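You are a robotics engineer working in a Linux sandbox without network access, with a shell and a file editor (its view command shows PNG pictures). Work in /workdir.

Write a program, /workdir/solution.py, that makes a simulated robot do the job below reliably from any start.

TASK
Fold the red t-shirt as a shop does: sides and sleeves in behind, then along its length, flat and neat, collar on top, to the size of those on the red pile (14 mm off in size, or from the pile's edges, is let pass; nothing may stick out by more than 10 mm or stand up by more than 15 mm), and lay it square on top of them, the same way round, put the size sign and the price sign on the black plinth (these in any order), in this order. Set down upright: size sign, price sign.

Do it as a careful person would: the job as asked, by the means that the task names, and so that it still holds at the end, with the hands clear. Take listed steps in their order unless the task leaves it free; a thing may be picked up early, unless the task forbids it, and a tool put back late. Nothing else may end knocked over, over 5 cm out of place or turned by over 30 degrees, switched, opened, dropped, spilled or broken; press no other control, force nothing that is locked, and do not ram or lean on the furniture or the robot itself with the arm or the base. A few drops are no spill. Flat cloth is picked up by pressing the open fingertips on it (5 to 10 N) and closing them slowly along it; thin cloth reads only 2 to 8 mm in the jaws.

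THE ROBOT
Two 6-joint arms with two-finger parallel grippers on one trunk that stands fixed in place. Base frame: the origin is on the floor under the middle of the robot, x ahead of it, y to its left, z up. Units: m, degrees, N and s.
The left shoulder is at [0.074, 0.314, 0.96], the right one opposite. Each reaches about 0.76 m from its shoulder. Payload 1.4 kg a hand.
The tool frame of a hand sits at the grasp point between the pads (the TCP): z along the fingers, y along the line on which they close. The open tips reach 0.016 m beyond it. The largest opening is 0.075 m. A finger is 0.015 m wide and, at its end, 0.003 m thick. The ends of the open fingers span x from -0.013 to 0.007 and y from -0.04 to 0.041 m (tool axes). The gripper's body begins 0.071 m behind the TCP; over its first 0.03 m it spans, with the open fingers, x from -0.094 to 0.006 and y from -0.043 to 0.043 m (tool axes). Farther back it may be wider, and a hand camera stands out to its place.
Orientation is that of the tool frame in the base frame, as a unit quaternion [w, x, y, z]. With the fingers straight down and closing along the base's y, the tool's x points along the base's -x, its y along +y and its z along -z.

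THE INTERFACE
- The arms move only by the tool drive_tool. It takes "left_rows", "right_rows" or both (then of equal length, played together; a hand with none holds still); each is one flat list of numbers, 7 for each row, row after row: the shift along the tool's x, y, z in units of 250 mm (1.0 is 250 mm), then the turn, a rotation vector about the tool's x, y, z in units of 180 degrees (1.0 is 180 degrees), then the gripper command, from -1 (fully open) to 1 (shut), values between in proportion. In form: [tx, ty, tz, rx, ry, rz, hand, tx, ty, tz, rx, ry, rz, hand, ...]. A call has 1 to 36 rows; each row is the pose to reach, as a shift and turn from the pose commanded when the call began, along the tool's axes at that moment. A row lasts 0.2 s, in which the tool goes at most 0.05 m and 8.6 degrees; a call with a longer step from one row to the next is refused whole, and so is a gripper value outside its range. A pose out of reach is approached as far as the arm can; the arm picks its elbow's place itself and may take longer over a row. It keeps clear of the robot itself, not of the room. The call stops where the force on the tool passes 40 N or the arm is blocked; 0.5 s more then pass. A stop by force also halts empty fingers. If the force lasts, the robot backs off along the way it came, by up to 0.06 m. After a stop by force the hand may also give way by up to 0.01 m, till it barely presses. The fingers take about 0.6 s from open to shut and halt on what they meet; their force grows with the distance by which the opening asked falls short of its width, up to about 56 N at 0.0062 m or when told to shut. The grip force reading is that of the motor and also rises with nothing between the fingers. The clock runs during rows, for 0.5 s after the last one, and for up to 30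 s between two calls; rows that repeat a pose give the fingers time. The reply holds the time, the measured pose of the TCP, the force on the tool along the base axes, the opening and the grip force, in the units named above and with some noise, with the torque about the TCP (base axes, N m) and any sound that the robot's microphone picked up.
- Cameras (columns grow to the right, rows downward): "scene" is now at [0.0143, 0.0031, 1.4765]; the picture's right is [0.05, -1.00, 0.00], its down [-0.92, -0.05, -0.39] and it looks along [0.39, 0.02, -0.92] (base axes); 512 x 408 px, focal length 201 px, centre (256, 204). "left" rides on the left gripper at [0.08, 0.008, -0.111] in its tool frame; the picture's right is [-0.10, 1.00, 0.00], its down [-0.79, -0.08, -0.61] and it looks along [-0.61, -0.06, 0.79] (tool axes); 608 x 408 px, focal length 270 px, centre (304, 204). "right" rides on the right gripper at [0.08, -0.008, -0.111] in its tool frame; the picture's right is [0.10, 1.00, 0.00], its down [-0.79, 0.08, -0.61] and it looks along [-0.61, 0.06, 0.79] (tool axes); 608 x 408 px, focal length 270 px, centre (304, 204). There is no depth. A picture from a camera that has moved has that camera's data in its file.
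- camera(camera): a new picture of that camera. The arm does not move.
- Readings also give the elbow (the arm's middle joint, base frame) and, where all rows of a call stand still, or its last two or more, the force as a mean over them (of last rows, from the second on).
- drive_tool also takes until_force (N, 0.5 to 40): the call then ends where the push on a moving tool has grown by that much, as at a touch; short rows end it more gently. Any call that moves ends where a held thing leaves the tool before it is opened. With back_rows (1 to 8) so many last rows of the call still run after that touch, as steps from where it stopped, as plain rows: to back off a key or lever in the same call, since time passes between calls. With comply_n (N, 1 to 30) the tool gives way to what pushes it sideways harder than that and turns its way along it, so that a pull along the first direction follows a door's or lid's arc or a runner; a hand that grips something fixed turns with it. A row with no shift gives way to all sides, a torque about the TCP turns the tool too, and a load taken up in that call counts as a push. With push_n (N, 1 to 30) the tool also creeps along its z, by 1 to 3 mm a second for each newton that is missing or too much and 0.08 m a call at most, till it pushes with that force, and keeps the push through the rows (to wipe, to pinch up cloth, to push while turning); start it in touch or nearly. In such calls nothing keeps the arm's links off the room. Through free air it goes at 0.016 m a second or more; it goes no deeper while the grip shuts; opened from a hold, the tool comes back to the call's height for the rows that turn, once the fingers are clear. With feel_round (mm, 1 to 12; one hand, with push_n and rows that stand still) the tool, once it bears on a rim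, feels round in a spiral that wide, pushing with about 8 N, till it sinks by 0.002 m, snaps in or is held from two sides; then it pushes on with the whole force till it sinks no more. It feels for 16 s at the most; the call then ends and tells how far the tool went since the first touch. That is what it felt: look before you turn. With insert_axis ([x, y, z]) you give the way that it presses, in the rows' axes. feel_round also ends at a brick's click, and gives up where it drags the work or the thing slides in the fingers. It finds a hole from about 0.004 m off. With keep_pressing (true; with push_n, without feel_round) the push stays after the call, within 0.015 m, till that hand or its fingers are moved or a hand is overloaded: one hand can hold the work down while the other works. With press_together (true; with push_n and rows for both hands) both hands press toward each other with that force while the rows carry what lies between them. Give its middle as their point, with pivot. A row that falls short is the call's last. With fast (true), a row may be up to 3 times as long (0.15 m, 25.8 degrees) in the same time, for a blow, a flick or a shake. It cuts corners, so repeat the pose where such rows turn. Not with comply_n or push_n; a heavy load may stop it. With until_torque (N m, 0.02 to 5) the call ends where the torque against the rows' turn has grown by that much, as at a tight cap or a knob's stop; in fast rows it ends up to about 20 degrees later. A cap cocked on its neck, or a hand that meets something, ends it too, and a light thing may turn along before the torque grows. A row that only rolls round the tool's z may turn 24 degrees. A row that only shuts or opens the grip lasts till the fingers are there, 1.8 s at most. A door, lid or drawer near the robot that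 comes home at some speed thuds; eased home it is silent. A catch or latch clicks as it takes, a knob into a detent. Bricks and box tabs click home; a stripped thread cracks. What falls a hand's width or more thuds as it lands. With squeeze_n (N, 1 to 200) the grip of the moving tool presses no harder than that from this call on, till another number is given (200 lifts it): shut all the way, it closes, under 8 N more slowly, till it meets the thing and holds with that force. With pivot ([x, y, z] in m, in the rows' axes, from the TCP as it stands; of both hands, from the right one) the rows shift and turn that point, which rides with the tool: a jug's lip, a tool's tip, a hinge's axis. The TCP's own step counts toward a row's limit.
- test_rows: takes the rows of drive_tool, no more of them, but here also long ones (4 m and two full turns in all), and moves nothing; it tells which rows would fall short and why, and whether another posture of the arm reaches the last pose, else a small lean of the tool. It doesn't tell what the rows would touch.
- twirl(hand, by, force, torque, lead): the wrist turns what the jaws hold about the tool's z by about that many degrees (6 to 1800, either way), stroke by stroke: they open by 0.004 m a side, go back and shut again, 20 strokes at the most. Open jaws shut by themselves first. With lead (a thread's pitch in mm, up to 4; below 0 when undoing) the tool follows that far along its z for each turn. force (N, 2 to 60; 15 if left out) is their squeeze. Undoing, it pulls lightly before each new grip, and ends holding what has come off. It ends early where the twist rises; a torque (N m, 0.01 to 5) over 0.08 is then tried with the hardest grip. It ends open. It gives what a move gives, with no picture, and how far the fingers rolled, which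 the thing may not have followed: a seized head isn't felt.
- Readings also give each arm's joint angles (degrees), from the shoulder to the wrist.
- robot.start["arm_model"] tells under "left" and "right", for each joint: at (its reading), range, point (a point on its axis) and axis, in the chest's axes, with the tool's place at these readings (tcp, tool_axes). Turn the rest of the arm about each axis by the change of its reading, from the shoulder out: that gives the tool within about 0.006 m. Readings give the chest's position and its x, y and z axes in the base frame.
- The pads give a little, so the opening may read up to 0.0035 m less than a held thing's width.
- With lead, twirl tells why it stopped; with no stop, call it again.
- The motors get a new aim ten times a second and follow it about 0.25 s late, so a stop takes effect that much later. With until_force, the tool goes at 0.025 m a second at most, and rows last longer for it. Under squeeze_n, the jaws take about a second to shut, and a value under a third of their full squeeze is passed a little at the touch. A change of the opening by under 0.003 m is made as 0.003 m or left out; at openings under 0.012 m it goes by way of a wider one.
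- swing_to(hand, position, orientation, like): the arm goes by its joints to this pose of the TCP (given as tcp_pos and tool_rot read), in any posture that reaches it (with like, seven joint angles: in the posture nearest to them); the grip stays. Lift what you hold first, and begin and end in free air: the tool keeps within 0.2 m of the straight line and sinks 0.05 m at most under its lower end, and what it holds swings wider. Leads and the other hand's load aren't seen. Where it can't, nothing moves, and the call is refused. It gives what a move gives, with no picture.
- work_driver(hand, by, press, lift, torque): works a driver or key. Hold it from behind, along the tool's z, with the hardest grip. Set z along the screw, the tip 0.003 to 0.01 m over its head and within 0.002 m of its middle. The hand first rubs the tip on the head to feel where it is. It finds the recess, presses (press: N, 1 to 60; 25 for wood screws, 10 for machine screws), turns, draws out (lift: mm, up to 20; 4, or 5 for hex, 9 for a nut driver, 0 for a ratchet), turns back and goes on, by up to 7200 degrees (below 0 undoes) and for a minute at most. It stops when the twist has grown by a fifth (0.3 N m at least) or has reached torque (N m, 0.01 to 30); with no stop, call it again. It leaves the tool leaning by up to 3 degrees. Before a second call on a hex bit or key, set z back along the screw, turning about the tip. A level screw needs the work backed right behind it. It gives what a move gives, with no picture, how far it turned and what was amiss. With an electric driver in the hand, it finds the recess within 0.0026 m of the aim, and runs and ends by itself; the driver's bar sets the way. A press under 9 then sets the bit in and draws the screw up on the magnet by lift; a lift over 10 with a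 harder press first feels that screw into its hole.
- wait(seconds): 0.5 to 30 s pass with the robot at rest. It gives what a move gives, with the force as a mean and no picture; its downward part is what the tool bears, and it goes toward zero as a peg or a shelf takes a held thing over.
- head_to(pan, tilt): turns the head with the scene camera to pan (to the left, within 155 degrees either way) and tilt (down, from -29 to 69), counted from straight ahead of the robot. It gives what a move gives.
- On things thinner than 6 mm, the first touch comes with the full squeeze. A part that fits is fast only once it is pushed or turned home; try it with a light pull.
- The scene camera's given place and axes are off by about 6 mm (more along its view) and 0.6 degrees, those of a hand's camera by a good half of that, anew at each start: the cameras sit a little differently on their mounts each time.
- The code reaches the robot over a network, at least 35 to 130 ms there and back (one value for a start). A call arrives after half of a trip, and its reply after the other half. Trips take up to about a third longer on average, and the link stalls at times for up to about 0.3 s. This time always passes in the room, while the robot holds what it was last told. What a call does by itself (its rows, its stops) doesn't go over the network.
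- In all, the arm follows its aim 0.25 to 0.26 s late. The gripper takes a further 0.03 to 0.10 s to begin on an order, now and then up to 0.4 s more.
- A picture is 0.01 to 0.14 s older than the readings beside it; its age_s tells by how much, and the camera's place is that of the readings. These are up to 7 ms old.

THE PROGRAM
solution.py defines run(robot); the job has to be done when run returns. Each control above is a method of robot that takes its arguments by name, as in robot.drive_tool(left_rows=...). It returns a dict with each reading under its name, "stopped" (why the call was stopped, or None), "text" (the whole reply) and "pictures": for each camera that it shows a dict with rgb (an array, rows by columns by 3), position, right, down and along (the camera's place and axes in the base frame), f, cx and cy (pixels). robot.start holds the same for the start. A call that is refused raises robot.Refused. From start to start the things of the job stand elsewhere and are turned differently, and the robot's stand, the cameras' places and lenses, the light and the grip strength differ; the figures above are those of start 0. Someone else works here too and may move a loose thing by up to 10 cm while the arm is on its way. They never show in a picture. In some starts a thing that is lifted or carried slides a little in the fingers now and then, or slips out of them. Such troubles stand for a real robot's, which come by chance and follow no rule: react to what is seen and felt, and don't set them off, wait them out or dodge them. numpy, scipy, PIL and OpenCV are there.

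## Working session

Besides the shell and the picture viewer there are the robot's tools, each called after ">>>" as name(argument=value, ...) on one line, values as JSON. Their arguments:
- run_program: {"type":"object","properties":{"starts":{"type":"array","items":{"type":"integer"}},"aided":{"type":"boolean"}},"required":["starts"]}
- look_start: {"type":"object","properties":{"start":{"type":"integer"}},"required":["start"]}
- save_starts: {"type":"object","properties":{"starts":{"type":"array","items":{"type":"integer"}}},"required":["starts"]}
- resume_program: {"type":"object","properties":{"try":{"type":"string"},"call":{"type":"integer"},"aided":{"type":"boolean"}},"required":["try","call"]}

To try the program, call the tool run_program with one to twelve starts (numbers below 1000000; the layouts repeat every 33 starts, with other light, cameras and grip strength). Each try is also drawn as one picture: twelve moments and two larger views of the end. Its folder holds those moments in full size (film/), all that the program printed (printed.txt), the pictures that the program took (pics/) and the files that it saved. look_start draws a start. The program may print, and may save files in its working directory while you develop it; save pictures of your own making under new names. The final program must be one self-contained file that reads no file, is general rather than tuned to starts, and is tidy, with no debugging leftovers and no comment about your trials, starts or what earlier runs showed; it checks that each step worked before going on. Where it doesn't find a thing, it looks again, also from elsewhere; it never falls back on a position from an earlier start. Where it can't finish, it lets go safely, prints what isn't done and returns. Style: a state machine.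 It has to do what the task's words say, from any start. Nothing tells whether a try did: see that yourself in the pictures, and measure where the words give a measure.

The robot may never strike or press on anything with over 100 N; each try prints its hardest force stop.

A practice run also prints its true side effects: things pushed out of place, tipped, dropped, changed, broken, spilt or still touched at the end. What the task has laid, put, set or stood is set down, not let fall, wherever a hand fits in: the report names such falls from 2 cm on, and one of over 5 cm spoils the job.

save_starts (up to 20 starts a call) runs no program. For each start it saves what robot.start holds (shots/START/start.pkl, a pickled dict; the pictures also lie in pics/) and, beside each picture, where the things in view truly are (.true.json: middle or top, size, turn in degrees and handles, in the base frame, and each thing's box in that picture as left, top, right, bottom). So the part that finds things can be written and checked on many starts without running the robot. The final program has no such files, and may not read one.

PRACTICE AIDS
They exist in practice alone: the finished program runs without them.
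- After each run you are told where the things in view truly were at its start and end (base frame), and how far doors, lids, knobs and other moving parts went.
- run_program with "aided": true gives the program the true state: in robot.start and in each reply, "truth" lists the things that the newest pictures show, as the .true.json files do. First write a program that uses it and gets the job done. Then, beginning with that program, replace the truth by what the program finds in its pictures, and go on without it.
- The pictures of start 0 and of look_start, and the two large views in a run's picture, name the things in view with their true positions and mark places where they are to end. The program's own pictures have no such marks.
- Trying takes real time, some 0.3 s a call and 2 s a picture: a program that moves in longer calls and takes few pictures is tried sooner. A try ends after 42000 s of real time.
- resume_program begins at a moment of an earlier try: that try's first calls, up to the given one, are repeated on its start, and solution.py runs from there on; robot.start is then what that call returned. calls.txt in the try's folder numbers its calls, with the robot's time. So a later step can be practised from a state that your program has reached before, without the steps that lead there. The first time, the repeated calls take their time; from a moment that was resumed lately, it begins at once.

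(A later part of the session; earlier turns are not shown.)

```bash
cd /workdir; ls; ls src dev runs; cat src/a_geom.py src/b_view.py
```

```text
dev
pics
runs
shots
solution.py
src
start0
dev:
cal.py
cal2.py
cal3.py
cal4.py
dbg.py
e1.py
e2.py
e3.py
handerr.py
kin.py
lib0.py
list.py
m.png
m2.png
mont.py
ortho.py
prep.pkl
t1.py
tips.py
tmpl.py
v.py
views.pkl

runs:
002_start1
004_start0
005_start2
006_start10
006_start15
006_start2
006_start29
007_start10
007_start2
007_start29

src:
a_geom.py
b_view.py
c_cal.py
d_arms.py
import cv2
import numpy as np
from scipy import ndimage
from scipy.spatial.transform import Rotation

# ---------------------------------------------------------------- geometry

HANDS = ("left", "right")
SIGN = {"left": 1, "right": -1}
UP = np.array([0.0, 0.0, 1.0])
TABLE = 0.74  # height of the table top in the calibrated frame
TIP = np.array([0.003, 0.0, 0.016])  # middle of the fingertips, tool frame
FULL_OPEN = 0.075
UPPER_ARM, FOREARM, WRIST, HAND, FINGER_OFFSET = 0.264, 0.2522, 0.074, 0.1663, 0.044
ELBOW_OFFSET = 13.76


class Failed(Exception):
    """A step did not work."""


def vec(*values):
    return np.array(values, float)


def unit(v):
    return v / np.linalg.norm(v)


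def wrap(angle, period=360):
    return (angle + period / 2) % period - period / 2


def bearing(v):
    return np.degrees(np.arctan2(v[1], v[0]))


def turn(axis, degrees):
    return Rotation.from_euler(axis, degrees, degrees=True).as_matrix()


def exp_turn(rotvec):
    return Rotation.from_rotvec(rotvec).as_matrix()


def log_turn(matrix):
    return Rotation.from_matrix(matrix).as_rotvec()


def attitude(yaw, tilt=0.0, side=0.0):
    """Fingers down and closing across the heading `yaw`, leaning ahead by `tilt` and to the left by `side`."""
    return turn("z", yaw) @ turn("y", -tilt) @ turn("x", side) @ np.diag([-1.0, 1.0, -1.0])


class Frame:
    """A place and a heading on the table: u runs along the heading, v to its left."""

    def __init__(self, origin, yaw):
        self.origin = vec(origin[0], origin[1], TABLE)
        self.yaw = yaw
        self.axes = turn("z", yaw)

    def at(self, u, v, z=0.0):
        return self.origin + self.axes @ vec(u, v, z)

    def local(self, points):
        return (np.asarray(points)[..., :2] - self.origin[:2]) @ self.axes[:2, :2]

    def world(self, points):
        return np.asarray(points) @ self.axes[:2, :2].T + self.origin[:2]

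    def moved(self, u, v, yaw=0.0):
        return Frame(self.at(u, v), self.yaw + yaw)


def arm_base(hand):
    return vec(0.06, 0.3 * SIGN[hand], 0.9602)


class Posture:
    """The arm's elbow-up posture for a pose of the TCP."""

    def __init__(self, hand, pos, rot):
        self.pos, self.rot, self.base = pos, rot, arm_base(hand)
        fingers = rot[:, 2]
        self.cuff = pos - HAND * fingers - FINGER_OFFSET * rot[:, 0]
        swing = bearing(self.cuff - self.base)
        out, self.across, _ = turn("z", swing).T
        pitch = np.arctan2(fingers[2], fingers @ out)
        link = out * np.cos(pitch) + UP * np.sin(pitch)
        self.wrist = self.cuff - WRIST * link
        self.shoulder = self.base + 0.02 * out
        ahead, above = (self.wrist - self.shoulder) @ out, self.wrist[2] - self.shoulder[2]
        span = np.hypot(ahead, above)
        bend = np.arccos(np.clip((span**2 - UPPER_ARM**2 - FOREARM**2) / (2 * UPPER_ARM * FOREARM), -1, 1))
        rise = np.arctan2(above, ahead) + np.arctan2(FOREARM * np.sin(bend), UPPER_ARM + FOREARM * np.cos(bend))
        self.elbow = self.shoulder + UPPER_ARM * (out * np.cos(rise) + UP * np.sin(rise))
        self.pivot = np.cross(self.across, link)
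        roll = np.arctan2(rot[:, 0] @ np.cross(fingers, self.pivot), rot[:, 0] @ self.pivot)
        sway = np.arcsin(np.clip(fingers @ self.across, -1, 1))
        lean, fold = 90 - np.degrees(rise), np.degrees(bend) + ELBOW_OFFSET
        self.joints = vec(swing, lean, fold, 90 - lean - fold - np.degrees(pitch), np.degrees(sway), np.degrees(roll))
        self.slack = UPPER_ARM + FOREARM - span

    def reachable(self, slack=0.012):
        return self.slack >= slack and bool(np.all(np.abs(self.joints) <= (140, 112, 168, 84, 75, 113)))

    def error_model(self):
        """How the true pose (shift, turn) follows from joint offsets, sag under gravity and a shift of the base."""
        axes = np.array([UP, self.across, self.across, self.across, -self.pivot, self.rot[:, 2]])
        points = np.array([self.base, self.shoulder, self.elbow, self.wrist, self.cuff, self.cuff])
        jacobian = np.vstack([np.cross(axes, self.pos - points).T, axes.T])
        centres = [(self.shoulder + self.elbow) / 2, (self.elbow + self.wrist) / 2, (self.wrist + self.cuff) / 2,
                   self.cuff + 0.06 * self.rot[:, 2]]
        masses = (1.3, 1.0, 0.45, 1.1)
        load = [sum(m * axes[j] @ np.cross(c - points[j], -9.8 * UP) for c, m in zip(centres[j - 1:], masses[j - 1:]))
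                for j in range(1, 5)]
        return np.hstack([jacobian, jacobian[:, 1:5] * load / (10, 5, 1, 0.3), np.eye(6)[:, :3]])


def forward(hand, joints):
    """The pose of the TCP for the joint angles of a Posture."""
    swing, lean, fold, pitch, sway, roll = joints
    rot = turn("z", swing)
    pos = arm_base(hand) + 0.02 * rot[:, 0]
    for angle, length in ((lean, UPPER_ARM), (fold - ELBOW_OFFSET, FOREARM), (pitch + ELBOW_OFFSET, WRIST)):
        rot = rot @ turn("y", angle)
        pos = pos + length * rot[:, 2]
    rot = rot @ turn("x", -sway) @ turn("z", roll)
    return pos + rot @ vec(FINGER_OFFSET, 0, HAND), rot


def reachable(hand, tip, rot, slack=0.012):
    return Posture(hand, tip - rot @ TIP, rot).reachable(slack)


def lean_to_reach(hand, tip, rot, axis=None, most=50, slack=0.014):
    """`rot` leaned as little as needed to reach `tip`: about `axis`, or else straight away from the shoulder."""
    away = np.cross(unit((tip - arm_base(hand)) * (1, 1, 0)), UP)
    axis = away if axis is None else axis * np.sign(axis @ away)
    for angle in np.radians(np.arange(0, most + 0.1, 0.5)):
        leaned = exp_turn(axis * angle) @ rot
        if reachable(hand, tip, leaned, slack):
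            return leaned
    raise Failed(f"the {hand} hand can't reach {np.round(tip, 2)}")


def polygon_offsets(points, polygon):
    """Each point's signed offset from the nearest side of a polygon, that side's normal, and the distance."""
    sides = np.roll(polygon, -1, 0) - polygon
    rel = points[:, None] - polygon
    rel = rel - np.clip((rel * sides).sum(-1) / (sides**2).sum(-1), 0, 1)[..., None] * sides
    nearest = np.linalg.norm(rel, axis=-1).argmin(1)
    rel = rel[np.arange(len(points)), nearest]
    normals = (sides[:, ::-1] * (-1, 1) / np.linalg.norm(sides, axis=1, keepdims=True))[nearest]
    return (rel * normals).sum(1), normals, np.linalg.norm(rel, axis=1)


# ---------------------------------------------------------------- pictures

class View:
    """A picture and the pose of its camera."""

    def __init__(self, picture):
        self.rgb = np.ascontiguousarray(picture["rgb"])
        self.origin = np.array(picture["position"], float)
        axes = np.column_stack([picture["right"], picture["down"], picture["along"]])
        self.axes = Rotation.from_matrix(axes).as_matrix()
        self.focal = picture["f"]
        self.centre = vec(picture["cx"], picture["cy"]) - 0.5

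    def corrected(self, mount, error=np.zeros(6), about=np.zeros(3)):
        """The view with its carrier moved by `error` about a point, and the camera moved by `mount` on it."""
        view = object.__new__(View)
        view.__dict__.update(self.__dict__)
        twist = exp_turn(error[3:])
        axes = twist @ self.axes
        view.origin = about + error[:3] + twist @ (self.origin - about) + axes @ mount[:3]
        view.axes = axes @ exp_turn(mount[3:])
        return view

    def project(self, points):
        local = (points - self.origin) @ self.axes
        return self.centre + self.focal * local[..., :2] / np.maximum(local[..., 2:], 1e-6)

    def rays(self, pixels):
        plane = (np.asarray(pixels, float) - self.centre) / self.focal
        return np.concatenate([plane, np.ones_like(plane[..., :1])], -1) @ self.axes.T

    def lift(self, pixels, height):
        """The points at `height` over the table that the pixels show."""
        rays = self.rays(pixels)
        return self.origin + rays * (TABLE + height - self.origin[2]) / np.minimum(rays[..., 2:], -1e-3)

    def sample(self, image, points):
        pixels = self.project(points).astype(np.float32)
        return cv2.remap(image, pixels[..., 0], pixels[..., 1], cv2.INTER_LINEAR)

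    def redness(self):
        rgb = self.rgb.astype(np.float32)
        return (rgb[..., 0] - rgb[..., 1]) / (rgb[..., 0] + rgb[..., 1] + 10)

    def red_mask(self):
        """Red cloth; the yellow sign is told from it by its lack of blue."""
        rgb = cv2.GaussianBlur(self.rgb, (0, 0), 0.7).astype(np.float32)
        red, green, blue = np.moveaxis(rgb, -1, 0)
        return ((red - green) / (red + green + 10) > 0.25) & (green - blue < red - green)

    def cloth_edges(self):
        """The border between red cloth and the bare table, to a fraction of a pixel."""
        redness, mask = self.redness(), self.red_mask()
        contours = cv2.findContours(mask.astype(np.uint8), cv2.RETR_EXTERNAL, cv2.CHAIN_APPROX_NONE)[0]
        pixels = np.vstack([np.zeros((0, 2), int)] + [c[:, 0] for c in contours if len(c) > 60])
        smooth = cv2.GaussianBlur(redness, (0, 0), 1.2)
        inward = np.column_stack([cv2.Sobel(smooth, cv2.CV_32F, *d)[pixels[:, 1], pixels[:, 0]]
                                  for d in ((1, 0), (0, 1))])
        inward /= np.linalg.norm(inward, axis=1, keepdims=True) + 1e-9
        line = (pixels[:, None] + np.arange(-5, 5.1, 0.25)[:, None] * inward[:, None]).T[::-1]
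        profile = ndimage.map_coordinates(redness, line, order=1, cval=np.nan)
        bright = ndimage.map_coordinates(self.rgb[..., 0].astype(np.float32), line, order=1)
        low, high = profile[:6].mean(0), profile[-6:].mean(0)
        shift = 5.125 - 0.25 * np.clip((profile - low) / (high - low + 1e-6), 0, 1).sum(0)
        good = (high - low > 0.2) & (np.abs(shift) < 2.5) & (bright[:6].mean(0) > 0.8 * bright[-6:].mean(0))
        return (pixels + shift[:, None] * inward)[good]


def table_grid(step, height, xs=(0.1, 0.9), ys=(-0.8, 0.8)):
    x, y = np.meshgrid(np.arange(*xs, step), np.arange(*ys, step), indexing="ij")
    return np.stack([x, y, np.full_like(x, TABLE + height)], -1)


# Half the outline of the open t-shirt, from the middle of the hem to the middle of the collar.
HALF_SHIRT = np.array([(0, 134.6), (205.6, 133.8), (191, 170), (265, 214), (275, 200), (296.3, 162), (318.3, 114.5),
                       (344.4, 54.5), (354.5, 45.7), (345.8, 29.5), (342, 16)]) / 1000
SHIRT = np.vstack([HALF_SHIRT, [(0.341, 0)], HALF_SHIRT[::-1] * (1, -1)])
CLOTH = 0.002  # height of the flat shirt's edge


def off_cuffs(local):
    return (np.abs(local[:, 1]) < 0.165) | (local[:, 0] > 0.264)


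def fit_outline(points, frame, polygon, keep=None, scales=(0.01, 0.005, 0.002, 0.002)):
    """Moves `frame` till its polygon lies on the points; also gives how many of them lie on it."""
    for scale in np.repeat(scales, 3):
        local = frame.local(points)
        offset, normal, distance = polygon_offsets(local, polygon)
        weight = (distance < 5 * scale) / (1 + (offset / scale) ** 2) * (keep(local) if keep else 1)
        rows = np.column_stack([normal, normal[:, 1] * local[:, 0] - normal[:, 0] * local[:, 1]])
        step = np.linalg.solve(rows.T @ (rows * weight[:, None]) + np.diag([0.1, 0.1, 0.001]),
                               rows.T @ (weight * offset))
        frame = frame.moved(step[0], step[1], np.degrees(step[2]))
    return frame, int((distance < 0.004).sum())


def find_open_shirt(view):
    """The frame of the open shirt: origin in the middle of the hem, heading to the collar."""
    step, half, middle = 0.005, 55, vec(0.18, 0)
    grid = table_grid(step, CLOTH, xs=(0.0, 1.0))
    red = view.sample(view.red_mask().astype(np.float32), grid)
    best = (0.0, None)
    for yaw in range(-45, 46, 3):
        inside = np.zeros((2 * half + 1,) * 2, np.uint8)
        corners = Frame((0, 0), yaw).world(SHIRT - middle) / step + half
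        cv2.fillPoly(inside, [np.round(corners[:, ::-1]).astype(np.int32)], 1)
        kernel = 2.0 * inside - cv2.dilate(inside, np.ones((7, 7)))
        score = cv2.filter2D(red, -1, kernel.astype(np.float32) / inside.sum(), borderType=cv2.BORDER_CONSTANT)
        if score.max() > best[0]:
            best = (score.max(), Frame(grid[np.unravel_index(score.argmax(), score.shape)], yaw).moved(*-middle))
    if best[0] < 0.75:
        raise Failed("no open red t-shirt in view")
    return fit_outline(view.lift(view.cloth_edges(), CLOTH), best[1], SHIRT, off_cuffs)[0]
```

```bash
cd /workdir; cat src/c_cal.py src/d_arms.py dev/dbg.py
```

```text
# ---------------------------------------------------------------- calibration

ARM_MEAN = np.r_[0, -0.02, 0.005, 0, 0, 0, 0.014, 0.004, 0.008, 0.003, 0, 0, 0]
ARM_SPREAD = np.r_[0.012, 0.012, 0.012, 0.04, 0.04, 0.06, 0.006, 0.005, 0.005, 0.003, 0.003, 0.003, 0.006]
MOUNT_SPREAD = np.r_[0.004, 0.004, 0.006, 0.006, 0.006, 0.006]
HAND_CAMERA = vec(0.08, 0, -0.111)
FINGER_ENDS = np.array([(0.006, -0.039, 0.0155), (0.006, 0.039, 0.0155)])


def mount_model(view, about):
    """How a camera's shift and turn on its mount move the view, as a shift of `about` and a turn."""
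    return np.block([[view.axes, np.cross(view.axes.T, about - view.origin).T], [np.zeros((3, 3)), view.axes]])


def survey_poses(hand, shirt, count):
    """Poses from which the hand's camera sees the shirt, chosen to show the arm's errors best."""
    rng = np.random.default_rng(0)
    candidates = []
    for _ in range(1500):
        rot = attitude(rng.uniform(-130, 130), rng.uniform(-15, 45), rng.uniform(-30, 30))
        aim = shirt.at(rng.uniform(0.08, 0.22), rng.uniform(-0.06, 0.06))
        pos = aim - rot @ (vec(-0.35, 0, 0.94) * rng.uniform(0.2, 0.34) + HAND_CAMERA)
        posture = Posture(hand, pos, rot)
        if posture.reachable(0.02) and pos[2] > TABLE + 0.12 and min(pos[0], posture.cuff[0]) > 0.24:
            candidates.append((posture, posture.error_model() / vec(2, 2, 2, 8, 8, 8)[:, None] * 1000))
    if len(candidates) < count:
        raise Failed(f"the {hand} hand can't get a view of the t-shirt")
    known, chosen = np.diag(ARM_SPREAD**-2), []
    for _ in range(count):
        gains = [np.linalg.slogdet(known + model.T @ model)[1] for _, model in candidates]
        posture, model = candidates.pop(int(np.argmax(gains)))
        known += model.T @ model
        chosen.append(posture)
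    return sorted(chosen, key=lambda posture: posture.joints[5] * -SIGN[hand])


def find_finger_ends(views, expected):
    """The pixels of the open fingers' ends: the top of what stays dark in all the views."""
    still = np.percentile([view.rgb.max(-1) for view in views], 85, axis=0)
    found = []
    for column, row in np.round(expected).astype(int):
        patch = still[row - 30:row + 40, column - 25:column + 26]
        labels, _ = ndimage.label(patch < (patch.min() + np.median(patch[:10])) / 2)
        rows, columns = np.nonzero(labels == np.bincount(labels[labels > 0]).argmax())
        found.append((column - 25 + columns[rows <= rows.min() + 1].mean(), row - 30 + rows.min() - 0.5))
    return np.array(found)


class Calibration:
    """Where hands and cameras truly are, given the readings."""

    def __init__(self):
        self.arm = {hand: ARM_MEAN.copy() for hand in HANDS}
        self.mount = {camera: np.zeros(6) for camera in HANDS + ("scene",)}

    def error(self, hand, pos, rot):
        return Posture(hand, pos, rot).error_model() @ self.arm[hand]

    def to_true(self, hand, pos, rot):
        error = self.error(hand, pos, rot)
        return pos + error[:3], exp_turn(error[3:]) @ rot

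    def to_read(self, hand, pos, rot):
        read = pos, rot
        for _ in range(3):
            error = self.error(hand, *read)
            read = pos - error[:3], exp_turn(-error[3:]) @ rot
        return read

    def view(self, camera, view, pose):
        if camera == "scene":
            return view.corrected(self.mount[camera])
        return view.corrected(self.mount[camera], self.error(camera, *pose), pose[0])

    def fit(self, shots, shirt):
        """Adjusts all errors till every shot (camera, view, pose) shows the open shirt in one place.

        Gives the shirt's frame and the share of each shot's edge points that fit.
        """
        blocks = [self.arm["left"], self.mount["left"], self.arm["right"], self.mount["right"], self.mount["scene"]]
        columns = {"left": np.arange(19), "right": np.arange(19, 38), "scene": np.arange(38, 44)}
        mean = np.r_[ARM_MEAN, np.zeros(6), ARM_MEAN, np.zeros(12)]
        spread = np.r_[ARM_SPREAD, MOUNT_SPREAD, ARM_SPREAD, MOUNT_SPREAD, 0.015, 0.015, 0.02, 0.012, 0.012, 0.012]
        edges = [view.cloth_edges() for _, view, _ in shots]
        edges = [e[::len(e) // 250 + 1] for e in edges]
        fingers = {}
        for hand in HANDS:
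            own = [shot for shot in shots if shot[0] == hand]
            _, view, (pos, rot) = own[0]
            ends = pos + FINGER_ENDS @ rot.T
            fingers[hand] = view, ends, find_finger_ends([shot[1] for shot in own], view.project(ends))

        for scale in (20, 15, 10, 6, 4, 2, 1.5, 1, 0.7, 0.7, 0.7, 0.7):
            normal = np.diag(np.r_[spread**-2, 1, 1, 1])
            pull = np.r_[(mean - np.concatenate(blocks)) / spread**2, 0, 0, 0]
            shares = []
            for (camera, raw, pose), pixels in zip(shots, edges):
                view = self.view(camera, raw, pose)
                points = view.lift(pixels, CLOTH)
                local = shirt.local(points)
                offset, outward, distance = polygon_offsets(local, SHIRT)
                rays = points - view.origin
                slope = outward @ shirt.axes[:, :2].T
                slope[:, 2] = -(slope * rays).sum(1) / rays[:, 2]
                about = view.origin if pose is None else pose[0]
                model = mount_model(view, about)
                if pose is not None:
                    model = np.hstack([Posture(camera, *pose).error_model(), model])
                rows = np.zeros((len(points), 47))
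                rows[:, columns[camera]] = np.hstack([slope, np.cross(points - about, slope)]) @ model
                rows[:, 44:] = np.column_stack([-outward, outward[:, 0] * local[:, 1] - outward[:, 1] * local[:, 0]])
                per_metre = view.focal / (rays @ view.axes[:, 2]) / np.linalg.norm(slope, axis=1)
                near = (distance < 0.04) & off_cuffs(local)
                weight = 0.1 * near * per_metre**2 / (1 + (offset * per_metre / scale) ** 2)
                normal += rows.T @ (rows * weight[:, None])
                pull -= rows.T @ (weight * offset)
                shares.append((distance < 0.004).sum() / max(near.sum(), 30))
            for hand, (raw, ends, pixels) in fingers.items():
                miss = (raw.corrected(self.mount[hand]).project(ends) - pixels).ravel()
                rows = np.zeros((4, 47))
                for k, nudge in enumerate(np.eye(6) * 1e-4):
                    nudged = (raw.corrected(self.mount[hand] + nudge).project(ends) - pixels).ravel()
                    rows[:, columns[hand][13 + k]] = (nudged - miss) / 1e-4
                weight = 1 / (1 + (np.abs(miss).max() / (3 * scale + 3)) ** 2)
                normal += weight * rows.T @ rows
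                pull -= weight * rows.T @ miss
            step = np.linalg.solve(normal, pull)
            for block, change in zip(blocks, np.split(step, (13, 19, 32, 38, 44))):
                block += change
            shirt = shirt.moved(step[44], step[45], np.degrees(step[46]))
        return shirt, np.array(shares)


# ---------------------------------------------------------------- arms

ROW_SECONDS, ROW_SHIFT, ROW_TURN, MAX_ROWS = 0.2, 0.045, 7.5, 36
PARK = vec(65, 15, 85, 78, 0, 0)


class Arms:
    """Moves the fingertips in the calibrated frame."""

    def __init__(self, robot):
        self.robot = robot
        self.calibration = Calibration()
        self.reading = robot.wait(seconds=0.5)
        self.aim = {hand: self.read_pose(hand) for hand in HANDS}
        self.opening = {hand: self.width(hand) for hand in HANDS}

    def read_pose(self, hand):
        w, x, y, z = self.reading[hand + "_tool_rot"]
        return np.array(self.reading[hand + "_tcp_pos"], float), Rotation.from_quat([x, y, z, w]).as_matrix()

    def width(self, hand):
        return self.reading[hand + "_gripper_width"]

    def tip(self, hand, pose=None):
        """Where the fingertips are, and the tool's attitude."""
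        pos, rot = self.calibration.to_true(hand, *(pose or self.read_pose(hand)))
        return pos + rot @ TIP, rot

    def target(self, hand):
        """Where the fingertips were last sent."""
        return self.tip(hand, self.aim[hand])

    def shot(self, camera):
        view = View(self.robot.camera(camera=camera)["pictures"][camera])
        return camera, view, None if camera == "scene" else self.read_pose(camera)

    def look(self, camera):
        return self.calibration.view(*self.shot(camera))

    def play(self, hand, rows, **options):
        """Plays rows of (position, attitude, opening), given as the readings count them."""
        while rows:
            part, rows = rows[:MAX_ROWS], rows[MAX_ROWS:]
            start, axes = self.aim[hand]
            numbers = [np.r_[(pos - start) @ axes / 0.25, log_turn(axes.T @ rot) / np.pi,
                             np.clip(1 - 2 * opening / FULL_OPEN, -1, 1)] for pos, rot, opening in part]
            self.reading = self.robot.drive_tool(**{hand + "_rows": np.concatenate(numbers).tolist()}, **options)
            self.aim[hand], self.opening[hand] = part[-1][:2], part[-1][2]
            pos, rot = self.read_pose(hand)
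            miss = pos - self.aim[hand][0]
            if "push_n" in options:
                fingers = self.aim[hand][1][:, 2]
                self.aim[hand] = self.aim[hand][0] + fingers * (miss @ fingers), self.aim[hand][1]
            elif (self.reading["stopped"] or np.linalg.norm(miss) > 0.016
                  or np.linalg.norm(log_turn(rot.T @ self.aim[hand][1])) > 0.1):
                self.aim[hand] = pos, rot
                return False
        return True

    def settle(self, hand):
        """In free air the arm is where it was sent: takes that as the new aim."""
        self.aim[hand] = self.read_pose(hand)

    def follow(self, hand, poses, opening=None, speed=0.15, **options):
        """Takes the fingertips straight through poses of (tip, attitude); the opening changes on the way."""
        pos, rot = self.aim[hand]
        path = []
        for tip, next_rot in poses:
            next_pos, next_rot = self.calibration.to_read(hand, tip - next_rot @ TIP, next_rot)
            twist = log_turn(rot.T @ next_rot)
            count = int(np.ceil(max(np.linalg.norm(next_pos - pos) / min(speed * ROW_SECONDS, ROW_SHIFT),
                                    np.degrees(np.linalg.norm(twist)) / ROW_TURN, 1)))
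            path += [(pos + (next_pos - pos) * f, rot @ exp_turn(twist * f)) for f in np.arange(1, count + 1) / count]
            pos, rot = next_pos, next_rot
        first = self.opening[hand]
        openings = np.linspace(first, first if opening is None else opening, len(path) + 1)[1:]
        return self.play(hand, [(*pose, width) for pose, width in zip(path, openings)], **options)

    def move(self, hand, tip, rot=None, **options):
        return self.follow(hand, [(tip, self.target(hand)[1] if rot is None else rot)], **options)

    def hold_still(self, hand, rows, opening=None, **options):
        opening = self.opening[hand] if opening is None else opening
        return self.play(hand, [(*self.aim[hand], opening)] * rows, **options)

    def rise(self, hand, height, **options):
        """Lifts the fingertips to `height` over the table, leaning the hand where the arm is too short."""
        tip, rot = self.target(hand)
        steps = np.linspace(tip[2], max(tip[2], TABLE + height), 5)[1:]
        tips = [vec(tip[0], tip[1], z) for z in steps]
        self.follow(hand, [(t, lean_to_reach(hand, t, rot, slack=0.006)) for t in tips], **options)
        self.settle(hand)

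    def swing(self, hand, joints, opening=None):
        """Goes to a posture by the joints, keeping above the things on the table."""
        self.settle(hand)
        start = Posture(hand, *self.aim[hand]).joints
        ends = [self.aim[hand][0][2], forward(hand, joints)[0][2]]
        for count in range(2, 200):
            fractions = np.linspace(0, 1, count)
            poses = []
            for f in (fractions + 0.5 - 0.5 * np.cos(np.pi * fractions)) / 2:
                posture = start + (joints - start) * f
                while forward(hand, posture)[0][2] < min(min(ends) + 0.1 * np.sin(np.pi * f), TABLE + 0.16) - 0.002:
                    posture[1] -= 0.25
                poses.append(forward(hand, posture))
            if all(np.linalg.norm(a[0] - b[0]) < ROW_SHIFT and np.degrees(np.linalg.norm(log_turn(a[1].T @ b[1])))
                   < ROW_TURN for a, b in zip(poses, poses[1:])):
                break
        opening = self.opening[hand] if opening is None else opening
        if not self.play(hand, [(*pose, opening) for pose in poses[1:]]):
            raise Failed(f"the {hand} arm was stopped on its way")

    def travel(self, hand, tip, rot, opening=None):
        self.swing(hand, Posture(hand, *self.calibration.to_read(hand, tip - rot @ TIP, rot)).joints, opening)

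    def park(self, hand):
        self.swing(hand, PARK * (SIGN[hand], 1, 1, 1, 1, 1))


# ======== development aids
import time, pickle
np.set_printoptions(precision=4,suppress=True,linewidth=170)
T0=time.time()
LOG=open('log.txt','w',buffering=1)
def log(*a): LOG.write(' '.join(str(x) for x in a)+'\n')
_play=Arms.play
NC=[0]
def play(self,hand,rows,**o):
    want=rows[-1][0]
    ok=_play(self,hand,rows,**o); l=self.reading; tip,R=self.tip(hand)
    extra=[x[:170] for x in l['text'].split('\n') if not x.startswith(('left_','right_','chest','head','t:','left joints','right joints'))]
    log(f"  t={l['t']} {hand[0]} n={len(rows)} tip={((tip-UP*TABLE)*1000).round(1)} d={((self.read_pose(hand)[0]-want)*1000).round(0)} z={R[:,2].round(2)} F={l[hand+'_force']} w={l[hand+'_gripper_width']*1000:.1f} gf={l[hand+'_finger_force']} wall={time.time()-T0:.0f}",o or '',extra or '','' if ok else 'NOTOK')
    return ok
Arms.play=play
_shot=Arms.shot
NS=[0]
def snap(arms,cam,name):
    r=arms.robot.camera(camera=cam); v=arms.calibration.view(cam,View(r['pictures'][cam]),None if cam=='scene' else arms.read_pose(cam))
    keep(v,cam,name); arms.truth={t['name']:t for t in r.get('truth') or []}
    if cam=='scene' and 'red t-shirt' in arms.truth:
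        t=arms.truth['red t-shirt']; log('   truth',t['centre'],'top',t['top_z'],t['own_corners'],t['neck'])
    return v
def keep(v,cam,name):
    import json
    NS[0]+=1; f='v%02d_%s_%s'%(NS[0],name,cam[0]); cv2.imwrite(f+'.png',v.rgb[:,:,::-1])
    json.dump(dict(position=v.origin.tolist(),right=v.axes[:,0].tolist(),down=v.axes[:,1].tolist(),along=v.axes[:,2].tolist(),f=v.focal,cx=v.centre[0]+.5,cy=v.centre[1]+.5),open(f+'.json','w'))
    log('  pic',f)
def fr(F): return '(%.4f %.4f %.1f)'%(F.origin[0],F.origin[1],F.yaw)
def dump_cal(c): return repr({k:{h:[round(float(x),5) for x in v] for h,v in d.items()} for k,d in (('arm',c.arm),('mount',c.mount))})
def load_cal(arms,d):
    arms.calibration.arm={h:np.array(v) for h,v in d['arm'].items()}; arms.calibration.mount={h:np.array(v) for h,v in d['mount'].items()}
def calibrate(robot,n=8):
    arms=Arms(robot)
    for h in HANDS: arms.park(h)
    arms.reading=robot.head_to(pan=-5,tilt=58)
    shots=[arms.shot('scene')]; shirt=find_open_shirt(shots[0][1]); log('shirt0',fr(shirt))
    for h in HANDS:
        for p in survey_poses(h,shirt,n):
            arms.swing(h,p.joints,FULL_OPEN); shots.append(arms.shot(h))
        arms.park(h)
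    shirt,sh=arms.calibration.fit(shots,shirt); log('shirt',fr(shirt),sh.round(2)); log('CAL',dump_cal(arms.calibration))
    return arms,shirt
```

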